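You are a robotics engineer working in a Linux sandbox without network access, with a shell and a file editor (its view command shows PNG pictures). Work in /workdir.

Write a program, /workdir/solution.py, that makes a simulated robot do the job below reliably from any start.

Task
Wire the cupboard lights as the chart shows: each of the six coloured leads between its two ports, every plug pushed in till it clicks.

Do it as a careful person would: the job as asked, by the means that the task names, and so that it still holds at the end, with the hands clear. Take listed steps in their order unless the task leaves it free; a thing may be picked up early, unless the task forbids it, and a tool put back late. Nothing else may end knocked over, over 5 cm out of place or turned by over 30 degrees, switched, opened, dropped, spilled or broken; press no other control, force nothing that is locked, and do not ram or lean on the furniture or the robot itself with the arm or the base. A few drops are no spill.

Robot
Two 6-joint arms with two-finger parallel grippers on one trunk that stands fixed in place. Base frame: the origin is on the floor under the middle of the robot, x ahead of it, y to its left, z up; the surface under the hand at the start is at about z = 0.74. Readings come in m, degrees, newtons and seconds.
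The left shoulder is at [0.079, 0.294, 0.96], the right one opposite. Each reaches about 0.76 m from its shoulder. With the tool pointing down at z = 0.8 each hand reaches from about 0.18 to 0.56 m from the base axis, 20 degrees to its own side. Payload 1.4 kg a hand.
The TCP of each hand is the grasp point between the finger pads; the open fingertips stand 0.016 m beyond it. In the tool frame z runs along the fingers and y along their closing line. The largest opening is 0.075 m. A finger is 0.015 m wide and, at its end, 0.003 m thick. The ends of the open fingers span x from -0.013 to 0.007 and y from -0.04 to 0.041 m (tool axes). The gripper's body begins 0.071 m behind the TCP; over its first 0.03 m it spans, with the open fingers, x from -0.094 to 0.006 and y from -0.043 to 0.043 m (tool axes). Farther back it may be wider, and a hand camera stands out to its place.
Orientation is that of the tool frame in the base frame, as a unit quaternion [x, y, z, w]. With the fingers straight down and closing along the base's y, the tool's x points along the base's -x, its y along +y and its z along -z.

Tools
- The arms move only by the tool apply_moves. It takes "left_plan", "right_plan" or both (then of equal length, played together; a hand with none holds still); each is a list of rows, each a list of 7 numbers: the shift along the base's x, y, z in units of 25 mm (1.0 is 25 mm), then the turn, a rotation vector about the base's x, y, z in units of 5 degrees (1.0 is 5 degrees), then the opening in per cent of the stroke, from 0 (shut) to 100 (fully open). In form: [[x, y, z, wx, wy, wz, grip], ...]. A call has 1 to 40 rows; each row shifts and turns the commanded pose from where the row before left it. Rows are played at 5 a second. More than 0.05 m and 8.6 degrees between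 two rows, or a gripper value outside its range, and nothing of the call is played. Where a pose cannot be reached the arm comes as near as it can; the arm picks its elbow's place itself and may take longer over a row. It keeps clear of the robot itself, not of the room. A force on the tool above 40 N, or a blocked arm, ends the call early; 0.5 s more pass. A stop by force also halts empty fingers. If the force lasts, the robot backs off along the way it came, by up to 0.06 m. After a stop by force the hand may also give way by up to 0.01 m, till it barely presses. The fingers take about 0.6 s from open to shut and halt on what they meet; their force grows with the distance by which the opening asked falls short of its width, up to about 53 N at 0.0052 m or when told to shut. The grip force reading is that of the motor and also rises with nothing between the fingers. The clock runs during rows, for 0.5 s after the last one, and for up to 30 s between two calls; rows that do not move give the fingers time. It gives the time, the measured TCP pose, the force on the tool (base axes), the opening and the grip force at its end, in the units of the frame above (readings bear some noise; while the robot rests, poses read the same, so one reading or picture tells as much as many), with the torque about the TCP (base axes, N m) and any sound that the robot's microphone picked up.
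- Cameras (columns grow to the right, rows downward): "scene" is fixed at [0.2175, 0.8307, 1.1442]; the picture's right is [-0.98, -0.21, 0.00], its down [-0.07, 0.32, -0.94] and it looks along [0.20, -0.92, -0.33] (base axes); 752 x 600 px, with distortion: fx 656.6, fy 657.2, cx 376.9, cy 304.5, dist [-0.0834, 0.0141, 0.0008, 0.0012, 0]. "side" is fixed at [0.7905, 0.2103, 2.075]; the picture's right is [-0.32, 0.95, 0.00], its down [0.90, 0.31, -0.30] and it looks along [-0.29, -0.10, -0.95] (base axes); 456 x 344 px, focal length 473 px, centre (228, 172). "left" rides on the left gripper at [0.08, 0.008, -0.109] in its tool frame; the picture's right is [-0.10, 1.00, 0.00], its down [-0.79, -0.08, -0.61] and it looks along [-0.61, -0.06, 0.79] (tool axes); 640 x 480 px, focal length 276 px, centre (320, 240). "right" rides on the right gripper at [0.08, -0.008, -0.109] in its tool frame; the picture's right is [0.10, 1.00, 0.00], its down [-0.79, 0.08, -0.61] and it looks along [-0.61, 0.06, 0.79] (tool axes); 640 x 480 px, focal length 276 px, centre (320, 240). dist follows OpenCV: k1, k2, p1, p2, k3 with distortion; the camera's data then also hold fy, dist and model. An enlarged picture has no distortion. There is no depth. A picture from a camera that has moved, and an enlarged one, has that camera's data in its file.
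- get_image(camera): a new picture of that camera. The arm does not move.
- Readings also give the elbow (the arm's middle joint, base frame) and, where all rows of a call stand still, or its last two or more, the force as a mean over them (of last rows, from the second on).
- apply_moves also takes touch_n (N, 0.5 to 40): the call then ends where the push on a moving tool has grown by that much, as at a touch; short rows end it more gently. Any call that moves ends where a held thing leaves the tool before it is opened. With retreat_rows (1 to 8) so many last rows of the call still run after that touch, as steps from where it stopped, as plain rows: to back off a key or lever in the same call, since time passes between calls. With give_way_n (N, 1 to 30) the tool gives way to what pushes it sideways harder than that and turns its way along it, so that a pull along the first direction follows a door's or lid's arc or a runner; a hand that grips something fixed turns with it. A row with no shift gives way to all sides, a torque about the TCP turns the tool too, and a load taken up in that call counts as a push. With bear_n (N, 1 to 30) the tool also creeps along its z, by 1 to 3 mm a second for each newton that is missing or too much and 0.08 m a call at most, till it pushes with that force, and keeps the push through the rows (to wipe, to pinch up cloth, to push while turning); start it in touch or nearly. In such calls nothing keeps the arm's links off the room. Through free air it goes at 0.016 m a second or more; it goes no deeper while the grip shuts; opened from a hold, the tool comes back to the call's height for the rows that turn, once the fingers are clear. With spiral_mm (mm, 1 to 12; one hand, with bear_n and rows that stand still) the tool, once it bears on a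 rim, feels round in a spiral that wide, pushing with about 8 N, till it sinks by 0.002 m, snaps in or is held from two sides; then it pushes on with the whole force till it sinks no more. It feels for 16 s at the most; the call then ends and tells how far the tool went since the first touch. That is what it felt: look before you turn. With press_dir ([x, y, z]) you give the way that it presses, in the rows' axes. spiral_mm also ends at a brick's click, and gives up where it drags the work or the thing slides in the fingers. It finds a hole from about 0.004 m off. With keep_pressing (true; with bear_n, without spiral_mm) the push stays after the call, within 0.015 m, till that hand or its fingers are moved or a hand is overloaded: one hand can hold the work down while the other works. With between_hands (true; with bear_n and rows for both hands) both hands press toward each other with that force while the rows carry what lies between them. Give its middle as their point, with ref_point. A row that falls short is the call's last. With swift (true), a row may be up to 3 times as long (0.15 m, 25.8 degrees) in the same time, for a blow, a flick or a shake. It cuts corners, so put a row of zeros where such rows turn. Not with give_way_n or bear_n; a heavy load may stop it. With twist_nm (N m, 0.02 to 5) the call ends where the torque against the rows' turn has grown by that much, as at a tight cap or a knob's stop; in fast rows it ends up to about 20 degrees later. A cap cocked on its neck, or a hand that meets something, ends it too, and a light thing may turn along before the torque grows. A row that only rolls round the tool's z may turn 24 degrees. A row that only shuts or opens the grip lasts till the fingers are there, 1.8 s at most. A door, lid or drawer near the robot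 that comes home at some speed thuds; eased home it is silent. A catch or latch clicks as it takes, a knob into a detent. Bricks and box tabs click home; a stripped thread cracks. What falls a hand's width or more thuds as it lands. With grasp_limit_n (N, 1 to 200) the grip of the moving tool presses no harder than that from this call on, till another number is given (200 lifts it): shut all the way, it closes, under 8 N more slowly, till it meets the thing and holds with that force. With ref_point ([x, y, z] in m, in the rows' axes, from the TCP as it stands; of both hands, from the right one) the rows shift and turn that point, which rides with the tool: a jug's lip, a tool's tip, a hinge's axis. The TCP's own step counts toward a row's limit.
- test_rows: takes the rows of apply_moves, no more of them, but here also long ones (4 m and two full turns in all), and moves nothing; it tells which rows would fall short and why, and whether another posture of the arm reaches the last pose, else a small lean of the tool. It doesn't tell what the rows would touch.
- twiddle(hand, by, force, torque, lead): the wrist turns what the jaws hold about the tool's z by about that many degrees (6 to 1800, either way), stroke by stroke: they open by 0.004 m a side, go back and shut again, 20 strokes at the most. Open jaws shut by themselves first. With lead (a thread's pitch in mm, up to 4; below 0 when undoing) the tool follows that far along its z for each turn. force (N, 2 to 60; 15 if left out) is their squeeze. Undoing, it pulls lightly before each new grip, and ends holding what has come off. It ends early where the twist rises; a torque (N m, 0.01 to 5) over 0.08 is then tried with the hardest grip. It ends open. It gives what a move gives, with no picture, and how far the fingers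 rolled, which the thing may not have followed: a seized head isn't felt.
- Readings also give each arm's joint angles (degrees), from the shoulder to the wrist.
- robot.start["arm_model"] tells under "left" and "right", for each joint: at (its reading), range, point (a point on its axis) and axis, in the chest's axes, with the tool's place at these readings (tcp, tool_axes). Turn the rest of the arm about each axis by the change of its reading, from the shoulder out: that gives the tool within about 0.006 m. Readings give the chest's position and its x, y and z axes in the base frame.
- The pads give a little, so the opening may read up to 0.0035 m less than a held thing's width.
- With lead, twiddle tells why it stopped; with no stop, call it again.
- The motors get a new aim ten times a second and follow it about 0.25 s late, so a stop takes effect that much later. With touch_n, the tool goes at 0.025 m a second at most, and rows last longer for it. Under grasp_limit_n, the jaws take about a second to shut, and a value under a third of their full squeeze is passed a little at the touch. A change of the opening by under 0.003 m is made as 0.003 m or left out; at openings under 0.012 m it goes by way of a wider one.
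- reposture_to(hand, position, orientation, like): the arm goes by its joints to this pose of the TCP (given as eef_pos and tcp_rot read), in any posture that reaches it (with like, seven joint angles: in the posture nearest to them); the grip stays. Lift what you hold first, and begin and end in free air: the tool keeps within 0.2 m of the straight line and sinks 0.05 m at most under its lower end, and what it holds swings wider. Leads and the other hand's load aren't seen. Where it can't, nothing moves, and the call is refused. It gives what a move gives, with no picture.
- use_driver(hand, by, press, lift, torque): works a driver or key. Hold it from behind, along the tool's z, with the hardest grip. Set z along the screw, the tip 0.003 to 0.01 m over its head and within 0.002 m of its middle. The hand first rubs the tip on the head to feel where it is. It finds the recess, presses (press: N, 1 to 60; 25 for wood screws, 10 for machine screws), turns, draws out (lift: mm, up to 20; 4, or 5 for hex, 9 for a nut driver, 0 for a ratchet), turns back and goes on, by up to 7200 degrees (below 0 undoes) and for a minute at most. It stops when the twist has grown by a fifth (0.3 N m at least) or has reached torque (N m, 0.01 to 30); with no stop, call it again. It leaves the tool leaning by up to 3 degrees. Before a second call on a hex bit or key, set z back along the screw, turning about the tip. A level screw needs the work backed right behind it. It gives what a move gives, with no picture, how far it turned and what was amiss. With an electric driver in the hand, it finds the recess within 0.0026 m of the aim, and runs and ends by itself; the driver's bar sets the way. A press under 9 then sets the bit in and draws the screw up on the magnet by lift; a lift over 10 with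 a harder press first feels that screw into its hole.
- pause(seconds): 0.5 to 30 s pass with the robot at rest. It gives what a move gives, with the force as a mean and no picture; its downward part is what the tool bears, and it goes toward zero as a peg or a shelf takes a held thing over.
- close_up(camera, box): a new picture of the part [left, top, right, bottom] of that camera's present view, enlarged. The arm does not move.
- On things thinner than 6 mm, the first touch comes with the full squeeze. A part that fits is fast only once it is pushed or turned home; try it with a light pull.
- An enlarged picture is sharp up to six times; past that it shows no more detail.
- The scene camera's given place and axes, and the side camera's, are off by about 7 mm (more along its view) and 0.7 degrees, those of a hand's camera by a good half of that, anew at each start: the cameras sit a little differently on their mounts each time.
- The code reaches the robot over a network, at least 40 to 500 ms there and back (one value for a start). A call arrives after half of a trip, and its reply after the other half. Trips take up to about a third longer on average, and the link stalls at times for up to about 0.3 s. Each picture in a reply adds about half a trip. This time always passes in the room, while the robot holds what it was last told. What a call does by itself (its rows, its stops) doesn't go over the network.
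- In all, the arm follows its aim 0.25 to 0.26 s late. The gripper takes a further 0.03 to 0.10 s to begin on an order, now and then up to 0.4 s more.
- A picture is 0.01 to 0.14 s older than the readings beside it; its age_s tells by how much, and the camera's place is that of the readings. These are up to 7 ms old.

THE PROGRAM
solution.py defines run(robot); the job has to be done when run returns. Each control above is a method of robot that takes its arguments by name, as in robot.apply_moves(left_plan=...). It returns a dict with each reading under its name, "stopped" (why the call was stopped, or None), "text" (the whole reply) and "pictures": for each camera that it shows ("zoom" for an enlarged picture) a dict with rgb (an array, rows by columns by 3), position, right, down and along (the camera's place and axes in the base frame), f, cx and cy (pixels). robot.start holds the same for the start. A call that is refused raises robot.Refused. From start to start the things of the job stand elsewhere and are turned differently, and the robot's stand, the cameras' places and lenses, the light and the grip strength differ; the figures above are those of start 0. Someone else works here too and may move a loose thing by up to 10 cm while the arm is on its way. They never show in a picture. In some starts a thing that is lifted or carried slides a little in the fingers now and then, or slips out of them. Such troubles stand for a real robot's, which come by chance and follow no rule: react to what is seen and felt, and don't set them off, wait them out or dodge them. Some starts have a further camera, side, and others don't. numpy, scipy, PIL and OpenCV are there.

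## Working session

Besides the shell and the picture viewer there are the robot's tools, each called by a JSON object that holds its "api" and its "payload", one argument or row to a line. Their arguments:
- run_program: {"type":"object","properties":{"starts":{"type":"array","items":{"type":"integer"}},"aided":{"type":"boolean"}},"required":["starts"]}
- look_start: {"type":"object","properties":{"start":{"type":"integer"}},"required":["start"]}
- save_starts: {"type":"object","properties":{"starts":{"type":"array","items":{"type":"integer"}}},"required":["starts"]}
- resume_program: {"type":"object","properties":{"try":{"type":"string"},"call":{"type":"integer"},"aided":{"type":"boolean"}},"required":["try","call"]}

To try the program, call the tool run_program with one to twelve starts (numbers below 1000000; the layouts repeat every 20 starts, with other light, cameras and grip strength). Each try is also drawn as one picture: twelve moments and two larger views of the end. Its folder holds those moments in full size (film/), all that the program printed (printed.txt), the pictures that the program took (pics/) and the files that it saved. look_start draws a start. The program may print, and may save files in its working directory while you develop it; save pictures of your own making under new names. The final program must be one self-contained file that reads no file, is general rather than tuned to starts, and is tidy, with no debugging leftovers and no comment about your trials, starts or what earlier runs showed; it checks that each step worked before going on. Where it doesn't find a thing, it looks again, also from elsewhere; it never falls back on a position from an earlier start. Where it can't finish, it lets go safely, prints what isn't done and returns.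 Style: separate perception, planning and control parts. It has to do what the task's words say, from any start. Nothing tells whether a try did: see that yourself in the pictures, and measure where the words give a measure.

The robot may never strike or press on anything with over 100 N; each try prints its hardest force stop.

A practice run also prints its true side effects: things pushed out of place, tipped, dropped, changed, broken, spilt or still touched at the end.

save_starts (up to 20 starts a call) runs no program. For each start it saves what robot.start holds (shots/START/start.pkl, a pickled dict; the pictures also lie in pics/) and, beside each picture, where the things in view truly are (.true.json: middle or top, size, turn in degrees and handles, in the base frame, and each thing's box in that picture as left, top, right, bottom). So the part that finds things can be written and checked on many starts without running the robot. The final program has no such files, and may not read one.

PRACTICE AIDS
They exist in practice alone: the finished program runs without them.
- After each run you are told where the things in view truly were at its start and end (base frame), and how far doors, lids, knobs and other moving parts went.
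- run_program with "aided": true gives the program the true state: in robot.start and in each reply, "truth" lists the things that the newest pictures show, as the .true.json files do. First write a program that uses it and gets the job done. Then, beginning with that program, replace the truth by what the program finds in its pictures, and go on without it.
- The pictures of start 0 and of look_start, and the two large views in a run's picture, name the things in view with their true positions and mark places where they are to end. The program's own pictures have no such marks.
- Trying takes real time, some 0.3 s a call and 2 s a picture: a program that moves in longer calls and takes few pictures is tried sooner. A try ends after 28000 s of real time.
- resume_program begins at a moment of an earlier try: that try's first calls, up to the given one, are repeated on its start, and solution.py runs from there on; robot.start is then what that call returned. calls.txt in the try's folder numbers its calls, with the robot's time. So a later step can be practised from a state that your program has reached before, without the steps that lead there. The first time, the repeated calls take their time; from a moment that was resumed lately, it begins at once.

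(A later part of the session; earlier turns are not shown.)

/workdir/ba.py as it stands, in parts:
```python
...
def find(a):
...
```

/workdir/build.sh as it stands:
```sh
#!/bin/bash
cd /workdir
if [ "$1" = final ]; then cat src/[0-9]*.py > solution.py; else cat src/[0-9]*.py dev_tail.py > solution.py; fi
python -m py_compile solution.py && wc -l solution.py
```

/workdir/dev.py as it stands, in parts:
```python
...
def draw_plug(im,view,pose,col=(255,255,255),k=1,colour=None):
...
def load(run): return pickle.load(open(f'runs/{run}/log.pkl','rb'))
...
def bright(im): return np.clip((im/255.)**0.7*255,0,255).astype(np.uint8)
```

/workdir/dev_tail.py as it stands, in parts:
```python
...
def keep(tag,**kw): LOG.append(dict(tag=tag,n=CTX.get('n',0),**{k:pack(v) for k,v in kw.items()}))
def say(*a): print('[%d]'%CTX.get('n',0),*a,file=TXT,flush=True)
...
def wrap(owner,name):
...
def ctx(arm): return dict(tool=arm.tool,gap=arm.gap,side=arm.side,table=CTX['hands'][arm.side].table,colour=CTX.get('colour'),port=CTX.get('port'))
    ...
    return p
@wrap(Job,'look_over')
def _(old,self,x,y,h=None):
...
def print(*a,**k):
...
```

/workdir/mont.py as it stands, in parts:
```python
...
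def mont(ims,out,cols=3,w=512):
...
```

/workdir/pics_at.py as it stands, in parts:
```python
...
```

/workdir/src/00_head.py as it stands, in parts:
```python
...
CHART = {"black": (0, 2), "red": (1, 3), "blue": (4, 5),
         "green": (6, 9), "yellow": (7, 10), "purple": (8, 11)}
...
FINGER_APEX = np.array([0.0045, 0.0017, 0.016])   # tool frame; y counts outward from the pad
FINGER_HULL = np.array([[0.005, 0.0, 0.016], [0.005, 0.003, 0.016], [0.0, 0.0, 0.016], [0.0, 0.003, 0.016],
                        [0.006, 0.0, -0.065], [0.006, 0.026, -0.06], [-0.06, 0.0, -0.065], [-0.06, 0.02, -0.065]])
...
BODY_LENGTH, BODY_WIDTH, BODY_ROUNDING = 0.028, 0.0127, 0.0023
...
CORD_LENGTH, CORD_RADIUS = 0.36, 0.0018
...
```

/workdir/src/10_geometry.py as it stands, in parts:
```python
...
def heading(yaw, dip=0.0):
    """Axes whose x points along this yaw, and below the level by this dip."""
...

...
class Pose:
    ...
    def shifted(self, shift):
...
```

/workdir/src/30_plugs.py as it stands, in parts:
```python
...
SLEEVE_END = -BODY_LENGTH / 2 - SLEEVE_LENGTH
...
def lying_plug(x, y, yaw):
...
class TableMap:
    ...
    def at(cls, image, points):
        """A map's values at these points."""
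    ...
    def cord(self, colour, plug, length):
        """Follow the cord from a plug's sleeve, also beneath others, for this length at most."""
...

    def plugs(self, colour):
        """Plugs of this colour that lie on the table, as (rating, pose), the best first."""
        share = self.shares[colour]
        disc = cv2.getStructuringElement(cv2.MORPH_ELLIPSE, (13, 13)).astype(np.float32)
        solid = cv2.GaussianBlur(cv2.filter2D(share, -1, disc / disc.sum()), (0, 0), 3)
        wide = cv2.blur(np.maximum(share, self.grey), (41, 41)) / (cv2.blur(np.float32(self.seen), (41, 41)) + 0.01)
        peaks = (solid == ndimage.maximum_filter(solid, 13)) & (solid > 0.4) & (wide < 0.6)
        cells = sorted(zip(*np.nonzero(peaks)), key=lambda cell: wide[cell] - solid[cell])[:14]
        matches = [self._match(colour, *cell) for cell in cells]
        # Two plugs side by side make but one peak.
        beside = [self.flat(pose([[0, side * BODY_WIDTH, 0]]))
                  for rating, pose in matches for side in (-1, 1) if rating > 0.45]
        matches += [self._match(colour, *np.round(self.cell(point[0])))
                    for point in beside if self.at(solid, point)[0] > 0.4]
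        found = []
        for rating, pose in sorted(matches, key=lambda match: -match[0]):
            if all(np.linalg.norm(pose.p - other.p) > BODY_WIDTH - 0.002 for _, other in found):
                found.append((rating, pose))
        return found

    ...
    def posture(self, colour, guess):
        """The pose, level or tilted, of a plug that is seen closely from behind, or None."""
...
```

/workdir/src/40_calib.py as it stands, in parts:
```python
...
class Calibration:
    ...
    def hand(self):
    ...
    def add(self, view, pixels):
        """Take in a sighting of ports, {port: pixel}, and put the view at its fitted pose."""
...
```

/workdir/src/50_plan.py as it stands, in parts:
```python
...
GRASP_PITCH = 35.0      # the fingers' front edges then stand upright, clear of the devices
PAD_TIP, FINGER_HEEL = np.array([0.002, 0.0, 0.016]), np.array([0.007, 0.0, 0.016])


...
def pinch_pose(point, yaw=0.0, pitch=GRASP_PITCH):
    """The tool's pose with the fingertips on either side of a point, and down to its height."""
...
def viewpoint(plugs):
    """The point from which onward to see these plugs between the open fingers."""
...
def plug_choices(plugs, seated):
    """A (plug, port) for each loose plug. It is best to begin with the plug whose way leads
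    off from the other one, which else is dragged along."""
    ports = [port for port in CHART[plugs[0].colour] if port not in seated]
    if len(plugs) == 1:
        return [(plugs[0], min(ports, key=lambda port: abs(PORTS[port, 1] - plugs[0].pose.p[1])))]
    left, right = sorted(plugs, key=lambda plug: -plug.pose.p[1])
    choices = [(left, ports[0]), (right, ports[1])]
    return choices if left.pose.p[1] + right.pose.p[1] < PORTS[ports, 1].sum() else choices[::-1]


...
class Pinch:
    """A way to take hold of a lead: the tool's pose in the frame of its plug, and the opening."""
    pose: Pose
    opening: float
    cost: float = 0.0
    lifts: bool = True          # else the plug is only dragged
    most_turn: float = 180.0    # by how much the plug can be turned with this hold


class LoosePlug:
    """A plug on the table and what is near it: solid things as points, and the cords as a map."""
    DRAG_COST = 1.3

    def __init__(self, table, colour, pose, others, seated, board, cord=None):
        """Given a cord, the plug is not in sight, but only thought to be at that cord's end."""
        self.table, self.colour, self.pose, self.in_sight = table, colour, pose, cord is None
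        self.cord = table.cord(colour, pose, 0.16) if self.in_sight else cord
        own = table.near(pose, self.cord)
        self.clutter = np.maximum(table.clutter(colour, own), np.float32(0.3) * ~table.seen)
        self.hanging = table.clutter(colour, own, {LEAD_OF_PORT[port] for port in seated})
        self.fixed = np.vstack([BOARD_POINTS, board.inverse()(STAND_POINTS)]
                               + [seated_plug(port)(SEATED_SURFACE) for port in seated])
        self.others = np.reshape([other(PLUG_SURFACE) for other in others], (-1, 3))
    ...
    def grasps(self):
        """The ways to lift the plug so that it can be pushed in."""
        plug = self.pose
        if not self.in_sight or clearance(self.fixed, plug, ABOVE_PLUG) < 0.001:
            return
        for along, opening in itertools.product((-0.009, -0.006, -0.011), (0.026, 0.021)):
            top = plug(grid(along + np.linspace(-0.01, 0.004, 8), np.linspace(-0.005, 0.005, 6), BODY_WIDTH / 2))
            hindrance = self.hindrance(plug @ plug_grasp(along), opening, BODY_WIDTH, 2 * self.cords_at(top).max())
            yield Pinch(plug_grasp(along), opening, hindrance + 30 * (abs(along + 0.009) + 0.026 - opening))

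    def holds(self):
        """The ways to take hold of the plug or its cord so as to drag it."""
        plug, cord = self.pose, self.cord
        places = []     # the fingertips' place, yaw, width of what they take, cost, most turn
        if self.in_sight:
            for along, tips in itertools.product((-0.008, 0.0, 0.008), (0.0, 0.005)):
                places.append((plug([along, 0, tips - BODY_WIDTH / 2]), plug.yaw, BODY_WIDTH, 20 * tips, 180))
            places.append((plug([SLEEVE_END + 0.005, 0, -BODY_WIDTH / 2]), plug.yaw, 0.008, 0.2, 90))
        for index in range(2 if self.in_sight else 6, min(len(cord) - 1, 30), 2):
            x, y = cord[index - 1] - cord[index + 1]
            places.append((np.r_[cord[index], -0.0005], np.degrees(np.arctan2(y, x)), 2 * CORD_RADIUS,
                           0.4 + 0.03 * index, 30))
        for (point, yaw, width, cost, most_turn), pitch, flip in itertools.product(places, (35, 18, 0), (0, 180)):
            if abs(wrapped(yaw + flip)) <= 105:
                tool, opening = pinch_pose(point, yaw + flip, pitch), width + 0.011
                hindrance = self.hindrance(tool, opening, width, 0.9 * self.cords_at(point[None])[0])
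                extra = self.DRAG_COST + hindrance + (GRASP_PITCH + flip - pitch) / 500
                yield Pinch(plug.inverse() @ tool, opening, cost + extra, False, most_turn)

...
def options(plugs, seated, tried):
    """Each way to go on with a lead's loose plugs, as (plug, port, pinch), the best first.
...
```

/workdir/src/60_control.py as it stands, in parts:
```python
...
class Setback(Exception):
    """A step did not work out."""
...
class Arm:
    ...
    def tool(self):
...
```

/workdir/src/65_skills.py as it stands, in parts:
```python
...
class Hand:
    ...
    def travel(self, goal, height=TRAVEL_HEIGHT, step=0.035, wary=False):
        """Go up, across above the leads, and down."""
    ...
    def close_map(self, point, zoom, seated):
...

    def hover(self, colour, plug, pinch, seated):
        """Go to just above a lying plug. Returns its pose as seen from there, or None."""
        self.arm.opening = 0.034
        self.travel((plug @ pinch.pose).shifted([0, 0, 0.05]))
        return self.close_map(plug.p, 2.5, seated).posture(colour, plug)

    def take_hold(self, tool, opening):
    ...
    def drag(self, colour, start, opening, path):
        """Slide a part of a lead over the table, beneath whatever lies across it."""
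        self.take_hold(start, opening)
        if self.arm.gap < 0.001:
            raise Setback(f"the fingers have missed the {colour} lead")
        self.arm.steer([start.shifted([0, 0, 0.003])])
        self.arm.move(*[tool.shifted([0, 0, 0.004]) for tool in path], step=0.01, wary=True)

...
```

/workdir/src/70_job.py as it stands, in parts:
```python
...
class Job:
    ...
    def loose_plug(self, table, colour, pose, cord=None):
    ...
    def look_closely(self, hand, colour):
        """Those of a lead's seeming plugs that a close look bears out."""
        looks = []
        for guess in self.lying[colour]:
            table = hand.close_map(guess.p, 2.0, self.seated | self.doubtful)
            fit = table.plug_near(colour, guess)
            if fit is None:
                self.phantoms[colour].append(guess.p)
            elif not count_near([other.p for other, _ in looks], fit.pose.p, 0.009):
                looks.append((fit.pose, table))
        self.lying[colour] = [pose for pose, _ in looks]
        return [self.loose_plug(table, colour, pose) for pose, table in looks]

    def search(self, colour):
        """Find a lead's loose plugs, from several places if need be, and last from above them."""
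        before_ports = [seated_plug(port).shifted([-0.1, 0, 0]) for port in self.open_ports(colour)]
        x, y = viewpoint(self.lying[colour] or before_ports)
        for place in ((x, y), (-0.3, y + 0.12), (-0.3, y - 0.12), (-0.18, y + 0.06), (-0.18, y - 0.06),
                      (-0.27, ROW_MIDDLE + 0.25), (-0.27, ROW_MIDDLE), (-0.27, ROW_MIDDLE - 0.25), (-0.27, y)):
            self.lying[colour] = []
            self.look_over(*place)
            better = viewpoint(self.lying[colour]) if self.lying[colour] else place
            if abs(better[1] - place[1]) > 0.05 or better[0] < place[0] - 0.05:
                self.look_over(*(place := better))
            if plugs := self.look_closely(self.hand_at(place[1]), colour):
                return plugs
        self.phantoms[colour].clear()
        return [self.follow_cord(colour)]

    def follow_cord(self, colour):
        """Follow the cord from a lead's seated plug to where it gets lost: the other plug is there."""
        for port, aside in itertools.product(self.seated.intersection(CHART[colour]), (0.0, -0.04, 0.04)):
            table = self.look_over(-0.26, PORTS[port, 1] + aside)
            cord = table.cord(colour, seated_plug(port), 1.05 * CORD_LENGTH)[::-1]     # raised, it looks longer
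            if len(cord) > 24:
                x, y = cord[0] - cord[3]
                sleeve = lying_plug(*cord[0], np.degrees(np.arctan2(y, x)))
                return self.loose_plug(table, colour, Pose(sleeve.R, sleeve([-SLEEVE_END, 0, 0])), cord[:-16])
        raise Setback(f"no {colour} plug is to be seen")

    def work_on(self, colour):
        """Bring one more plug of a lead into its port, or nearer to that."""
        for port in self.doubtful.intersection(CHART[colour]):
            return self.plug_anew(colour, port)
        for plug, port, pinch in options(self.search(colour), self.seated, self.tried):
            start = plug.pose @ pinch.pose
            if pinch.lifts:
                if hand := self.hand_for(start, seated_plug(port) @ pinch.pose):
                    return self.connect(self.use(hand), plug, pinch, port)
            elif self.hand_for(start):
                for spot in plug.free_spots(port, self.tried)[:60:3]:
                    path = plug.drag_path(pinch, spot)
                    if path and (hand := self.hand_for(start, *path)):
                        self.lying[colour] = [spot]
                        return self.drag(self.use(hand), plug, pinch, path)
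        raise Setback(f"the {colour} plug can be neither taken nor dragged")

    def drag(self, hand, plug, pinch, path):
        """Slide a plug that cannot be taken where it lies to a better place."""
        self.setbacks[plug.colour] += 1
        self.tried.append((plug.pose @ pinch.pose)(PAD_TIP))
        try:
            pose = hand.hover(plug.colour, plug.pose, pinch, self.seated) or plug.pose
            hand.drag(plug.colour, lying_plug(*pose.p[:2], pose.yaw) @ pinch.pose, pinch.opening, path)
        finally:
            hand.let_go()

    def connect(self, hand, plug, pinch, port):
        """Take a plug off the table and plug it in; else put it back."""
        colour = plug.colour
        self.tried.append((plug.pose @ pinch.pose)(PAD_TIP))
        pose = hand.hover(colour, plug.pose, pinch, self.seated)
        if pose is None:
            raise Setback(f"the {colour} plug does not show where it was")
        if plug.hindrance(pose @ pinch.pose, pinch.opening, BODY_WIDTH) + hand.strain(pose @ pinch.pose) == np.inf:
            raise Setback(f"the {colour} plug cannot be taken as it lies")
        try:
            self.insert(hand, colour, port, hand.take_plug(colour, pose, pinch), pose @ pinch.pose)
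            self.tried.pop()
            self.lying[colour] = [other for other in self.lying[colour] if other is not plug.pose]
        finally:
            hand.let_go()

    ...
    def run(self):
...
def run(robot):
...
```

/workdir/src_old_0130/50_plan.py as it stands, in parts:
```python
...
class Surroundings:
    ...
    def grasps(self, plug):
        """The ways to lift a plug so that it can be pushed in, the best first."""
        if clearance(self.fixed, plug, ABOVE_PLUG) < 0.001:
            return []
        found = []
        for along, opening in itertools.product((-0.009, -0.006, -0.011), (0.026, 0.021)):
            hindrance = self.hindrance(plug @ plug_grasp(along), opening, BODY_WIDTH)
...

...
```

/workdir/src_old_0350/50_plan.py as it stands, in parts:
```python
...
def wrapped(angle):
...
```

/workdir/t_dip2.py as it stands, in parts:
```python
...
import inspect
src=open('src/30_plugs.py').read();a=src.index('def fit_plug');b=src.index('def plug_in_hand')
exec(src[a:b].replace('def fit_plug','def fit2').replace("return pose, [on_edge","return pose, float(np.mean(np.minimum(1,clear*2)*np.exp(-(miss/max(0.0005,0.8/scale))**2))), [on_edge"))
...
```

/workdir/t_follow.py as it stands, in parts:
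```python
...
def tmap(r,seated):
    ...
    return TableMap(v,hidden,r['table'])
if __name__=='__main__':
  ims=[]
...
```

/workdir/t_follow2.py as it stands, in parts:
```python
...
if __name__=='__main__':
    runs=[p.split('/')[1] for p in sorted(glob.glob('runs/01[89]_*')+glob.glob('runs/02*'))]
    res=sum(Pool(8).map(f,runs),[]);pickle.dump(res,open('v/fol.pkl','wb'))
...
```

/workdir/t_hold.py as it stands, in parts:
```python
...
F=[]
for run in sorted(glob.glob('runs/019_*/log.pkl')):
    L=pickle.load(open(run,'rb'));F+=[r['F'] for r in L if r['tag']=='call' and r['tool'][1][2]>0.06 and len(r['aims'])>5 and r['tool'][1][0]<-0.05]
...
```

View /workdir/v/l.png

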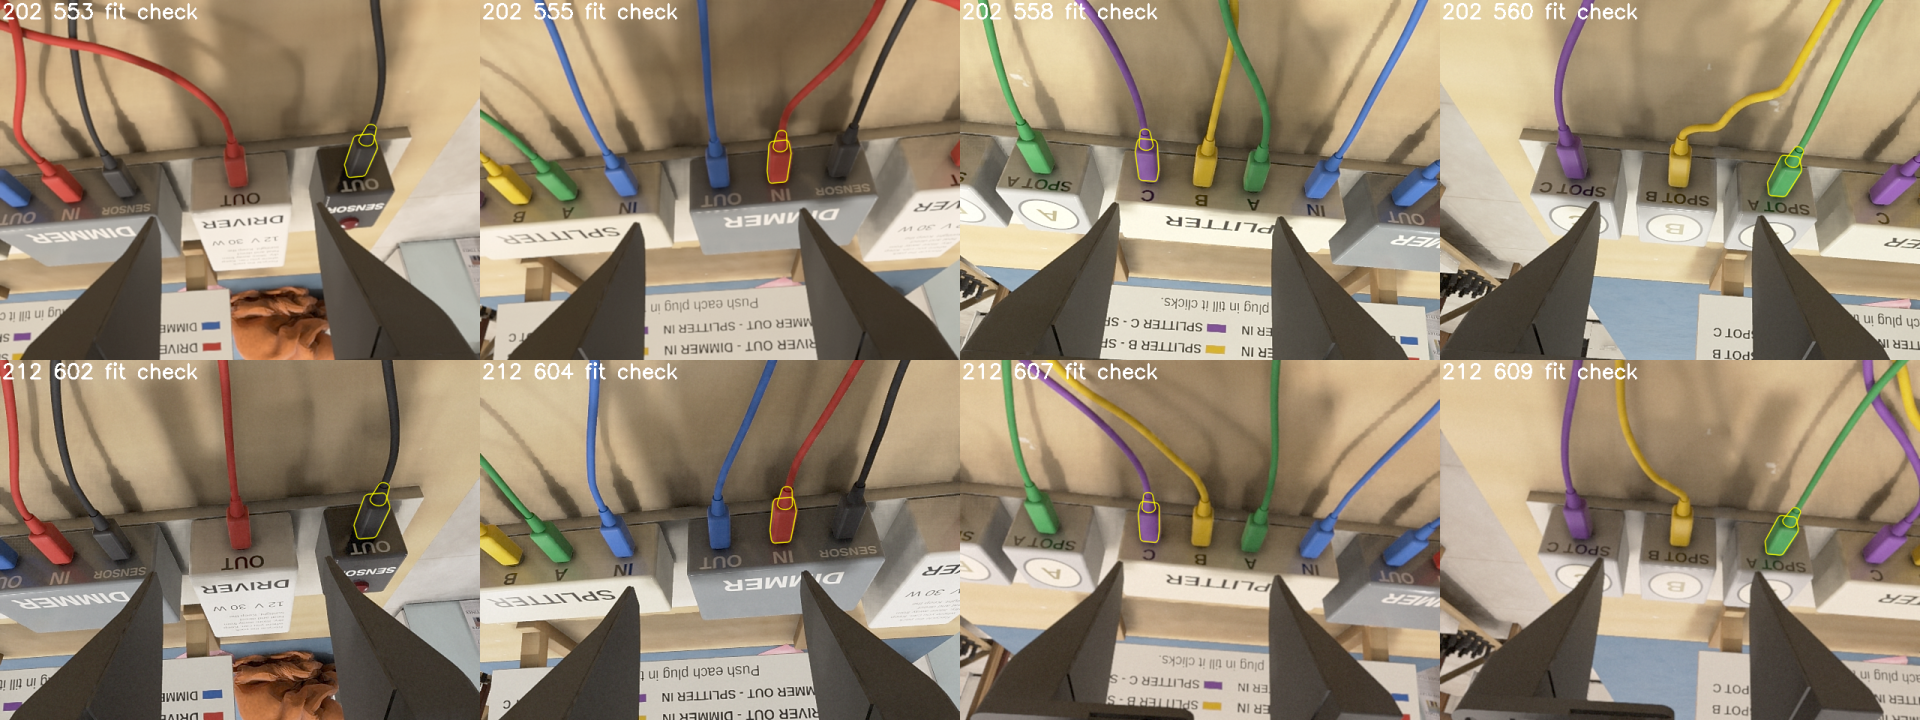

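```bash
cd /workdir && grep -E "over|SETB|lost|PICK|DRAG|fit top" runs/022_start207/log.txt | awk -F'[][]' '($2>215&&$2<280)||($2>405&&$2<440)' | cut -c1-140;  python summ.py 022_start216 | tail -20 | cut -c1-170; python pics_at.py 022_start207:246-266,414-423 022_start216:384-390,399-404,458-464
```

```text
[221] over left x -200 y -144 black:-73,-115,-10;-82,-174,-10 green:-131,-461,-20;-156,-513,-20 purple:-77,-580,-40;-112,-629,-40
[222]   fit top [0.1 0.5 0. ] [-0.1  0.   1.7] support 1.0 0.8
[223]   fit top [ 0.2 -0.4 -0. ] [-0.  0.  1.] support 0.2 0.9
[223] PICK left black -73,-115,-8 along -9 open 26 cost 0.35
[249] over left x -200 y -174 black:-37,-191,170 green:-131,-461,-20;-156,-513,-20 purple:-77,-580,-40;-112,-629,-40
[250]   fit top [ 0.2  1.  -0. ] [-0.  0. -1.] support 0.5 0.0
[252] DRAG left black -35,-191,-21 cost 2.53 at [ -55.1 -183.5    2.4] yaw -28 open 14.6 to [-108.4 -145.7    2.4] yaw -0
[261] SETBACK black the fingers have met something on the way down
[263] over left x -200 y -146 black:-19,-216,140 green:-131,-461,-20;-156,-513,-20 purple:-77,-580,-40;-112,-629,-40
[265] over left x -200 y -216 black:-27,-215,150 green:-131,-461,-20;-156,-513,-20 purple:-77,-580,-40;-112,-629,-40
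[266]   fit top [ 4.  -2.7  0. ] [ 0.   0.  -1.4] support 0.2 0.5
[266] SETBACK black the black plug can be neither taken nor dragged
[268] over left x -200 y -216 black:-26,-215,150 green:-131,-461,-20;-156,-513,-20 purple:-77,-580,-40;-112,-629,-40
[269]   fit top [ 2.1 -1.3  0. ] [-0.   0.  -1.7] support 0.1 0.5
[269] SETBACK black the black plug can be neither taken nor dragged
[271] over left x -200 y -213 black:-27,-213,140 green:-131,-461,-20;-156,-513,-20 purple:-77,-580,-40;-112,-629,-40
[272]   fit top [ 3.7 -2.8  0. ] [-0.  -0.  -1.6] support 0.1 0.6
[272] SETBACK black the black plug can be neither taken nor dragged
[274] over left x -200 y -215 black:-27,-215,150 green:-131,-461,-20;-156,-513,-20 purple:-77,-580,-40;-112,-629,-40
[275]   fit top [ 3.5 -2.2  0. ] [-0.   0.  -1.6] support 0.2 0.5
[275] SETBACK black the black plug can be neither taken nor dragged
[278] over right x -266 y -487 black:-23,-215,138 green:-133,-455,-20;-156,-511,-20 purple:-114,-626,-40
[279]   fit top [-1.   0.2  0. ] [-0.3  0.1 -3.1] support 0.5 1.0
[406] over left x -200 y -215 black:-27,-214,150
[407]   fit top [ 3.7 -2.6  0. ] [-0.  0. -2.] support 0.2 0.4
[407] SETBACK black the black plug can be neither taken nor dragged
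[409] over left x -200 y -215 black:-26,-214,150
[410]   fit top [ 3.3 -2.5  0. ] [-0.   0.  -1.8] support 0.0 0.4
[410] SETBACK black the black plug can be neither taken nor dragged
[412] over left x -200 y -214 black:-27,-214,150
[413]   fit top [ 3.5 -2.7  0. ] [-0.1  0.1 -1.9] support 0.1 0.5
[413] SETBACK black the black plug can be neither taken nor dragged
[415] over left x -200 y -215 black:-25,-214,140
[416]   fit top [ 3.3 -2.4  0. ] [-0.   0.  -1.6] support 0.3 0.8
[416] SETBACK black the black plug can be neither taken nor dragged
[418] over left x -200 y -215 black:-25,-214,140
[419]   fit top [-0.4  0.2  0. ] [-0.   0.1 -1. ] support 0.9 0.3
[421] DRAG left black -22,-216,-41 cost 2.14 at [ -88.7 -160.5    2.3] yaw -35 open 14.6 to [-157.1 -202.4    2.3] yaw -5
[433] over left x -200 y -216 black:-85,-218,-60
[434]   fit top [ 0.4  0.5 -0. ] [0.  0.  4.5] support 0.3 0.6
[434] PICK left black -84,-218,-55 along -9 open 26 cost 0.22
[207] left black -86,-162,19 cost 0.49 z1.5 ->2 |f0.7,1.1 p-0.1 s1.0 m[5.4 0.7 1.2] 8.6 9.4 9.9 13.8 OK24
[237] right green -83,-489,15 cost 0.20 z0.6 ->6 |f1.2,0.1 p0.8 s0.5 m[4.3 -2. 0.8] 5.6 6.2 7.3 8.9 10.5 OK28
[265] right green -62,-551,-26 cost 0.00 z0.7 ->9 |f1.,0.6 p0. s1.0 m[3.5 -1.1 0.9] 5. 6. 6.4 7.5 10.6 OK28
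[294] right purple -180,-630,-26 cost 0.13 z0.8 ->11 |f0.8,0.8 p-0.4 s1.0 m[3.7 1. 1.] 4.8 5.6 9.8 OK20 <dip 6>
[321] DRAG right purple -141,-442,46 cost 1.85 at [-173.2 -477. 2.4] yaw 50 open 14.6 to [-131.2 -456.9 2.4] yaw 22 z0.5 gap0.0014 <gap 0.0014>
[333] right purple -104,-434,56 cost 0.47 <dip 10> z0.2 ->8 |f1.6,1.8 p-0.2 s1.0 m[2.4 -1.1 1.2] 4. 5.4 8.5 OK20
[358] right yellow -104,-409,27 cost 0.39 z0.5 ->10 |f0.2,0.2 p0. s1.0 m[3.4 0.1 1.2] 4.9 5.7 6.2 7.3 10.4 OK28
[388] DRAG right yellow -52,-314,59 cost 2.13 at [-111.9 -388.5 2.4] yaw 44 open 14.6 to [-205.6 -380.4 2.4] yaw 17 z0.4 gap0.0 
   !! [397] SETBACK yellow the fingers have missed the yellow lead
[402] DRAG right yellow -50,-320,55 cost 2.21 at [-124.7 -397.8 2.4] yaw 46 open 14.6 to [-202.4 -368.1 2.4] yaw 19 z3.4 gap0.0 
   !! [411] SETBACK yellow the fingers have missed the yellow lead
[416] DRAG right yellow -48,-321,53 cost 2.24 at [-129.5 -407.5 2.4] yaw 45 open 14.6 to [-212.5 -372. 2.4] yaw 17 z3.5 gap0.0 
   !! [426] SETBACK yellow the fingers have missed the yellow lead
[431] DRAG right yellow -45,-323,54 cost 2.36 at [-148.8 -414.7 2.4] yaw 31 open 14.6 to [-217.5 -359.7 2.4] yaw 6 z3.3 gap0.0 
   !! [440] SETBACK yellow the fingers have missed the yellow lead
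[445] DRAG right yellow -45,-325,52 cost 2.30 at [-137.5 -412.7 2.4] yaw 32 open 14.6 to [-222.9 -375.6 2.4] yaw 7 z3.4 gap0.0 
   !! [455] SETBACK yellow the fingers have missed the yellow lead
[460] DRAG right yellow -43,-327,50 cost 2.15 at [-96.5 -381.4 2.4] yaw 41 open 14.6 to [-175. -348.5 2.4] yaw 14 z0.5 gap0.0012 <gap 0.0012>
[473] right yellow -106,-322,60 cost 0.22 z0.4 ->7 |f0.8,0.2 p-0.9 s1.0 m[4.9 -1.6 2.8] 6.8 9.7 OK16
[504] END cpu 44 time 993.3
19
```

View /workdir/v/l.png

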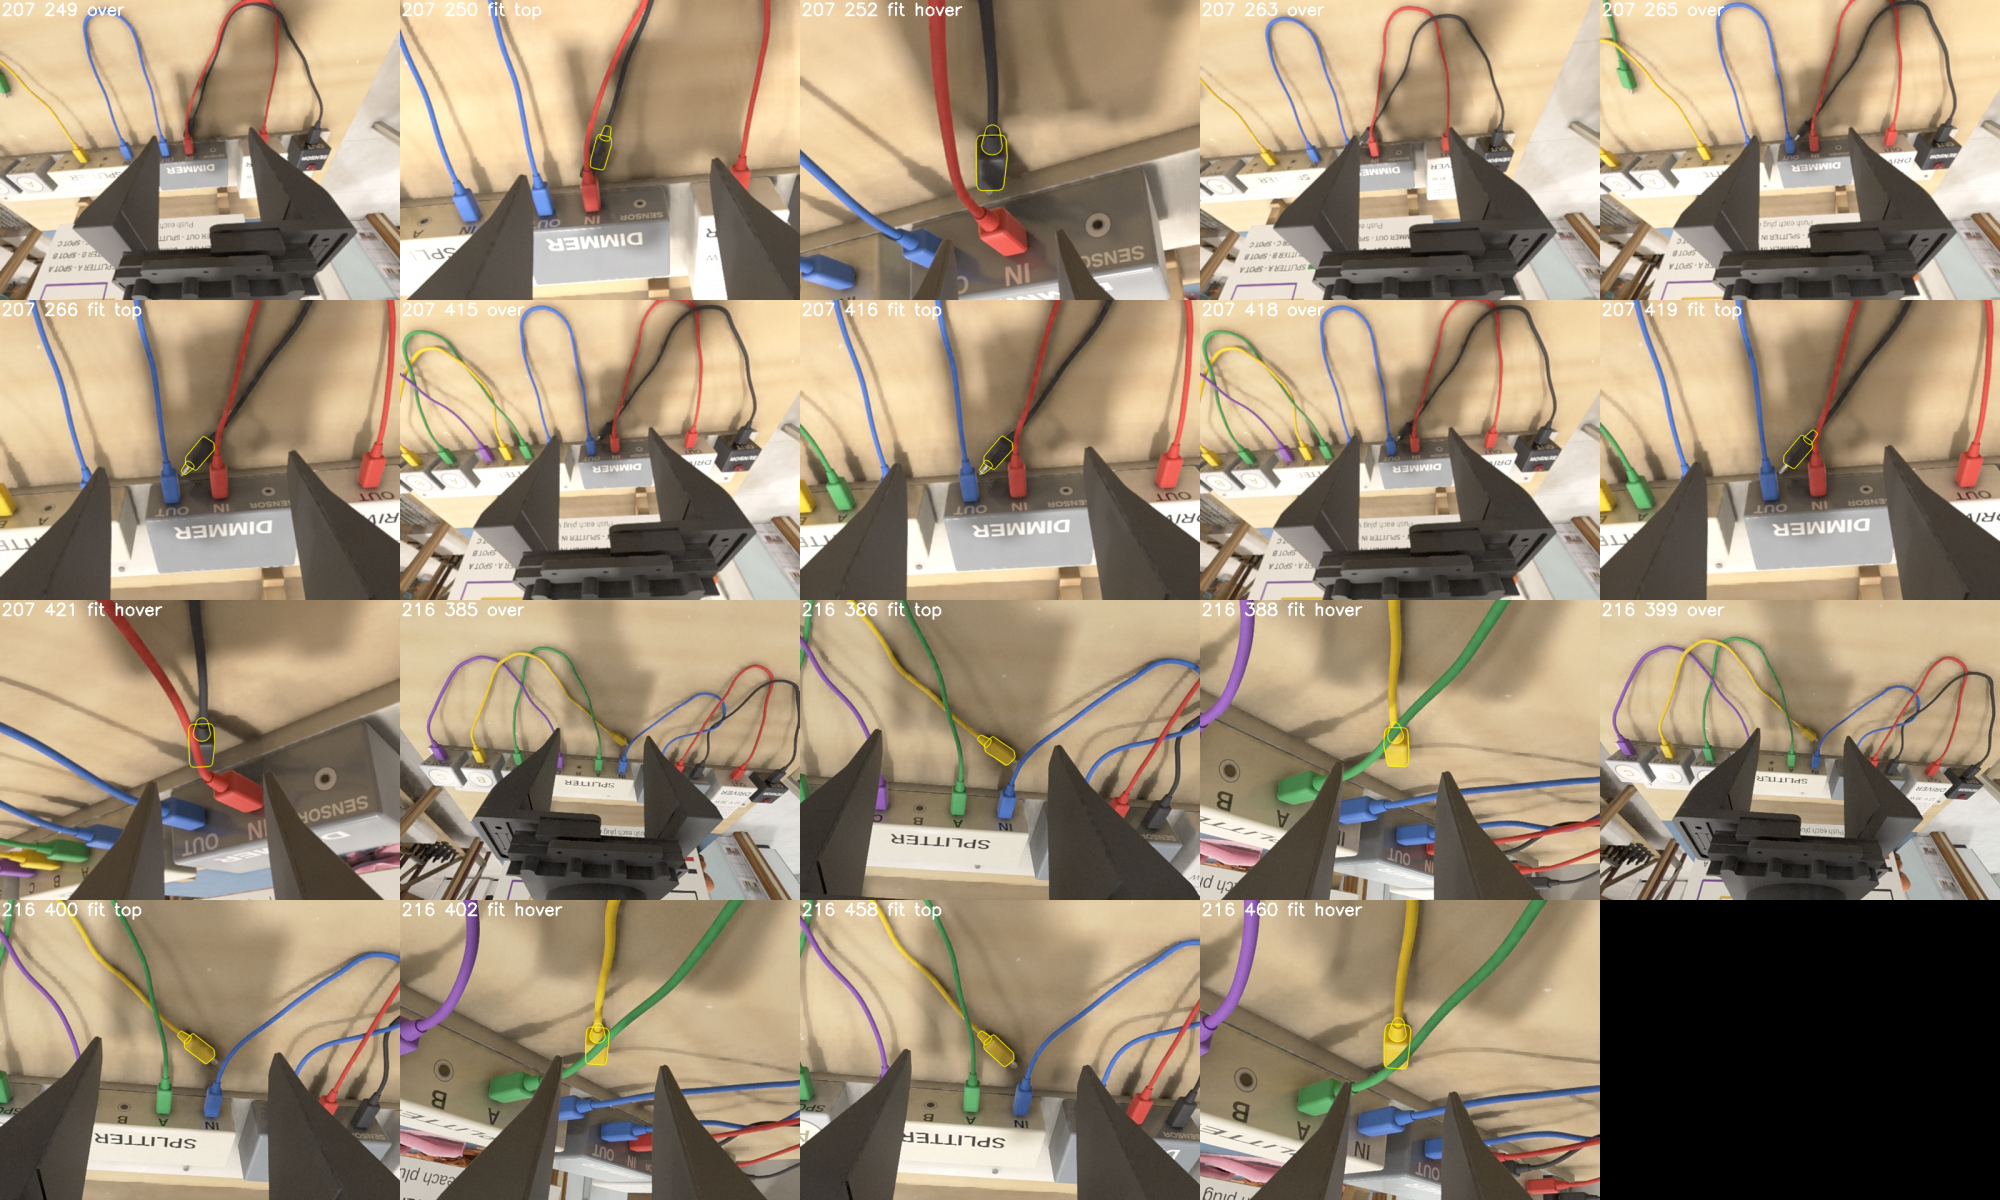

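```bash
cd /workdir && cp -r src src_old_0820 && python - <<'E'
def sub(f,a,b):
    s=open(f).read();assert s.count(a)==1,(f,a,s.count(a));open(f,'w').write(s.replace(a,b)) 
f='src/30_plugs.py'
sub(f,'''    def plugs(self, colour):
''','''    def facing(self, colour, plug):
        """A plug as it is, or turned about if its cord shows at the other end: a dark pin can pass for a sleeve."""
        turned = plug @ Pose(heading(180), np.zeros(3))
        behind, ahead = (len(self.cord(colour, pose, 0.08)) for pose in (plug, turned))
        return turned if ahead > behind + 8 else plug

    def centred_on_cord(self, colour, tool):
        """The tool's pose, shifted sideways so that the cord comes midway between the fingertips."""
        shifts = np.linspace(-0.009, 0.009, 37)[:, None] * tool.R[:, 1]
        own = self.at(cv2.GaussianBlur(self.shares[colour], (0, 0), 1.5), tool(PAD_TIP) + shifts)
        own -= 20 * np.linalg.norm(shifts, axis=1)
        return tool.shifted(shifts[own.argmax()]) if own.max() > 0.1 else tool

    def plugs(self, colour):
''')
f='src/50_plan.py'
sub(f,'''PAD_TIP, FINGER_HEEL = np.array([0.002, 0.0, 0.016]), np.array([0.007, 0.0, 0.016])
''','')
sub('src/00_head.py','''FINGER_HULL =''','''PAD_TIP, FINGER_HEEL = np.array([0.002, 0.0, 0.016]), np.array([0.007, 0.0, 0.016])
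FINGER_HULL =''')
sub(f,'''    lifts: bool = True          # else the plug is only dragged
    most_turn: float = 180.0    # by how much the plug can be turned with this hold
''','''    lifts: bool = True      # else the plug is only dragged
    part: str = "body"
''')
sub(f,'''    DRAG_COST = 1.3
''','''    DRAG_COST = 1.3
    WIDTH = {"body": BODY_WIDTH, "sleeve": 0.008, "cord": 2 * CORD_RADIUS}
    MOST_TURN = {"body": 180, "sleeve": 90, "cord": 30}     # of the plug, when it is held by this part
''')
sub(f,"places = []     # the fingertips' place, yaw, width of what they take, cost, most turn","places = []     # the part, the fingertips' place, yaw and cost")
sub(f,"places.append((plug([along, 0, tips - BODY_WIDTH / 2]), plug.yaw, BODY_WIDTH, 20 * tips, 180))",'places.append(("body", plug([along, 0, tips - BODY_WIDTH / 2]), plug.yaw, 20 * tips))')
sub(f,"places.append((plug([SLEEVE_END + 0.005, 0, -BODY_WIDTH / 2]), plug.yaw, 0.008, 0.2, 90))",'places.append(("sleeve", plug([SLEEVE_END + 0.005, 0, -BODY_WIDTH / 2]), plug.yaw, 0.2))')
sub(f,'''places.append((np.r_[cord[index], -0.0005], np.degrees(np.arctan2(y, x)), 2 * CORD_RADIUS,
                           0.4 + 0.03 * index, 30))''','''places.append(("cord", np.r_[cord[index], -0.0005], np.degrees(np.arctan2(y, x)), 0.4 + 0.03 * index))''')
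sub(f,"for (point, yaw, width, cost, most_turn), pitch, flip in","for (part, point, yaw, cost), pitch, flip in")
sub(f,'''tool, opening = pinch_pose(point, yaw + flip, pitch), width + 0.011
                hindrance = self.hindrance(tool, opening, width,''','''tool, opening = pinch_pose(point, yaw + flip, pitch), self.WIDTH[part] + 0.011
                hindrance = self.hindrance(tool, opening, self.WIDTH[part],''')
sub(f,"cost + extra, False, most_turn)","cost + extra, False, part)")
sub(f,'''        plug = self.pose
        angle = np.clip(wrapped(spot.yaw - plug.yaw), -pinch.most_turn, pinch.most_turn)''','''        plug, most_turn = self.pose, self.MOST_TURN[pinch.part]
        angle = np.clip(wrapped(spot.yaw - plug.yaw), -most_turn, most_turn)''')
sub(f,'''    ports = [port for port in CHART[plugs[0].colour] if port not in seated]
''','''    if not plugs:
        return []
    ports = [port for port in CHART[plugs[0].colour] if port not in seated]
''')
f='src/65_skills.py'
sub(f,'''    def hover(self, colour, plug, pinch, seated):
        """Go to just above a lying plug. Returns its pose as seen from there, or None."""
        self.arm.opening = 0.034
        self.travel((plug @ pinch.pose).shifted([0, 0, 0.05]))
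        return self.close_map(plug.p, 2.5, seated).posture(colour, plug)
''','''    def hover(self, tool, point, seated):
        """Go to just above a pose, and look at a point from there."""
        self.arm.opening = 0.034
        self.travel(tool.shifted([0, 0, 0.05]))
        return self.close_map(point, 2.5, seated)
''')
sub(f,"if self.arm.gap < 0.001:","if self.arm.gap < 0.0003:")
f='src/70_job.py'
sub(f,"looks.append((fit.pose, table))","looks.append((table.facing(colour, fit.pose), table))")
sub(f,'''        x, y = viewpoint(self.lying[colour] or before_ports)
''','''        x, y = viewpoint(self.lying[colour] or before_ports)
        y += (0.0, 0.03, -0.03)[self.setbacks[colour] % 3]      # after a setback, look from another side
''')
sub(f,"        return [self.follow_cord(colour)]\n","        return []\n")
sub(f,'''                return self.loose_plug(table, colour, Pose(sleeve.R, sleeve([-SLEEVE_END, 0, 0])), cord[:-16])
        raise Setback(f"no {colour} plug is to be seen")
''','''                return [self.loose_plug(table, colour, Pose(sleeve.R, sleeve([-SLEEVE_END, 0, 0])), cord[:-16])]
        return []
''')
sub(f,'''        for plug, port, pinch in options(self.search(colour), self.seated, self.tried):
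''','''        findings = (find(colour) for find in (self.search, self.follow_cord))
        for plug, port, pinch in (option for plugs in findings for option in options(plugs, self.seated, self.tried)):
''')
sub(f,'''raise Setback(f"the {colour} plug can be neither taken nor dragged")''','''raise Setback(f"no {colour} plug is found that can be taken or dragged")''')
sub(f,'''        self.setbacks[plug.colour] += 1
        self.tried.append((plug.pose @ pinch.pose)(PAD_TIP))
        try:
            pose = hand.hover(plug.colour, plug.pose, pinch, self.seated) or plug.pose
            hand.drag(plug.colour, lying_plug(*pose.p[:2], pose.yaw) @ pinch.pose, pinch.opening, path)
''','''        colour, start = plug.colour, plug.pose @ pinch.pose
        self.setbacks[colour] += 1
        self.tried.append(start(PAD_TIP))
        try:
            table = hand.hover(start, start(PAD_TIP), self.seated)
            if pinch.part == "cord":
                start = table.centred_on_cord(colour, start)
            elif pose := table.posture(colour, plug.pose):
                start = lying_plug(*pose.p[:2], pose.yaw) @ pinch.pose
            hand.drag(colour, start, pinch.opening, path)
''')
sub(f,'''        colour = plug.colour
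        self.tried.append((plug.pose @ pinch.pose)(PAD_TIP))
        pose = hand.hover(colour, plug.pose, pinch, self.seated)
''','''        colour, start = plug.colour, plug.pose @ pinch.pose
        self.tried.append(start(PAD_TIP))
        pose = hand.hover(start, plug.pose.p, self.seated).posture(colour, plug.pose)
''')
s=open('dev_tail.py').read()
s=s.replace("@wrap(Job,'look_over')",'''@wrap(TableMap,'centred_on_cord')
def _(old,self,colour,tool):
    t=old(self,colour,tool);keep('cord',v=self.view,start=t,stage='hover',**ctx(CTX['arm']));say('NOTE cord %.1f'%(1e3*(t.p-tool.p)@tool.R[:,1]) if t is not tool else 'NOTE cord unseen');return t
@wrap(TableMap,'facing')
def _(old,self,colour,plug):
    p=old(self,colour,plug)
    if p is not plug: say('NOTE flipped')
    return p
@wrap(Job,'look_over')''',1)
open('dev_tail.py','w').write(s)
E
./build.sh; awk 'length>120{print FILENAME": "FNR": "length}' src/[0-9]*.py
cat > t_flip.py <<'E'
from dev import *
from t_follow import tmap
from multiprocessing import Pool
def f(run):
    out=[];seated=set()
    for r in load(run):
        if r['tag']=='over': seated=r['seated']
        if r['tag']=='fit' and r['stage']=='top' and r['v'] is not None:
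            t=tmap(r,seated);p=Pose(*r['plug']);c=r['colour']
            b,a=(len(t.cord(c,q,0.08)) for q in (p,p@Pose(heading(180),np.zeros(3))))
            im=None
            if a>b+3 or abs(p.yaw)>110:
                im=bright(t.view.rgb[...,::-1]).copy();draw_plug(im,t.view,p,(0,255,255));cv2.putText(im,'%s %d b%d a%d'%(run[9:],r['n'],b,a),(2,24),0,.9,(255,255,255),2)
            out.append((run,r['n'],c,b,a,p.yaw,im))
    return out
if __name__=='__main__':
    runs=[p.split('/')[1] for p in sorted(glob.glob('runs/019_*')+glob.glob('runs/02*'))]
    res=sum(Pool(2).map(f,runs),[]);print(len(res))
    o=[r for r in res if r[-1] is not None];print([r[:5]+(round(r[5]),) for r in o])
    seen=set();ims=[]
    for r in o:
        k=(r[0],r[2],round(r[5]/25))
        if k not in seen: seen.add(k);ims.append(r[-1])
    mont(ims[:12],'v/l.png',4,440)
E
time python t_flip.py
```

```text
1898 solution.py
697
[('021_start100', 331, 'green', 13, 17, 23), ('022_start207', 266, 'black', 1, 17, 139), ('022_start207', 269, 'black', 1, 17, 138), ('022_start207', 272, 'black', 1, 17, 138), ('022_start207', 275, 'black', 1, 17, 138), ('022_start207', 383, 'black', 1, 17, 138), ('022_start207', 386, 'black', 1, 17, 151), ('022_start207', 389, 'black', 1, 17, 138), ('022_start207', 392, 'black', 1, 17, 139), ('022_start207', 395, 'black', 1, 17, 139), ('022_start207', 398, 'black', 1, 17, 139), ('022_start207', 401, 'black', 1, 17, 139), ('022_start207', 404, 'black', 1, 17, 138), ('022_start207', 407, 'black', 1, 17, 138), ('022_start207', 410, 'black', 1, 17, 138), ('022_start207', 413, 'black', 1, 17, 138), ('022_start207', 416, 'black', 1, 17, 138)]
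real	1m8.213s
user	2m6.507s
sys	0m4.718s
```

View /workdir/v/l.png

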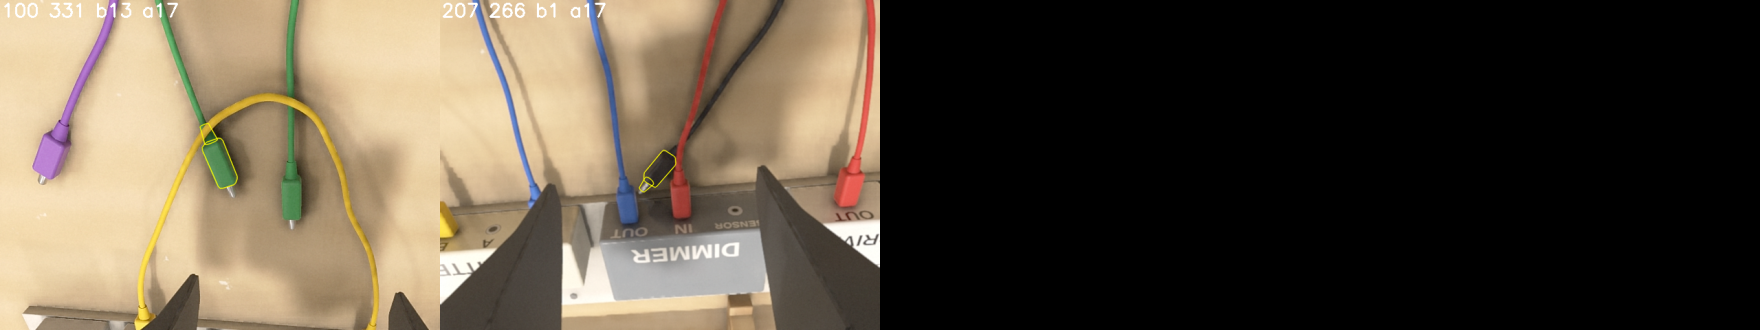

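```bash
cd /workdir && sed -i 's/return turned if ahead > behind + 8 else plug/return turned if ahead > behind + 10 else plug/' src/30_plugs.py && ./build.sh
```

```text
1898 solution.py
```

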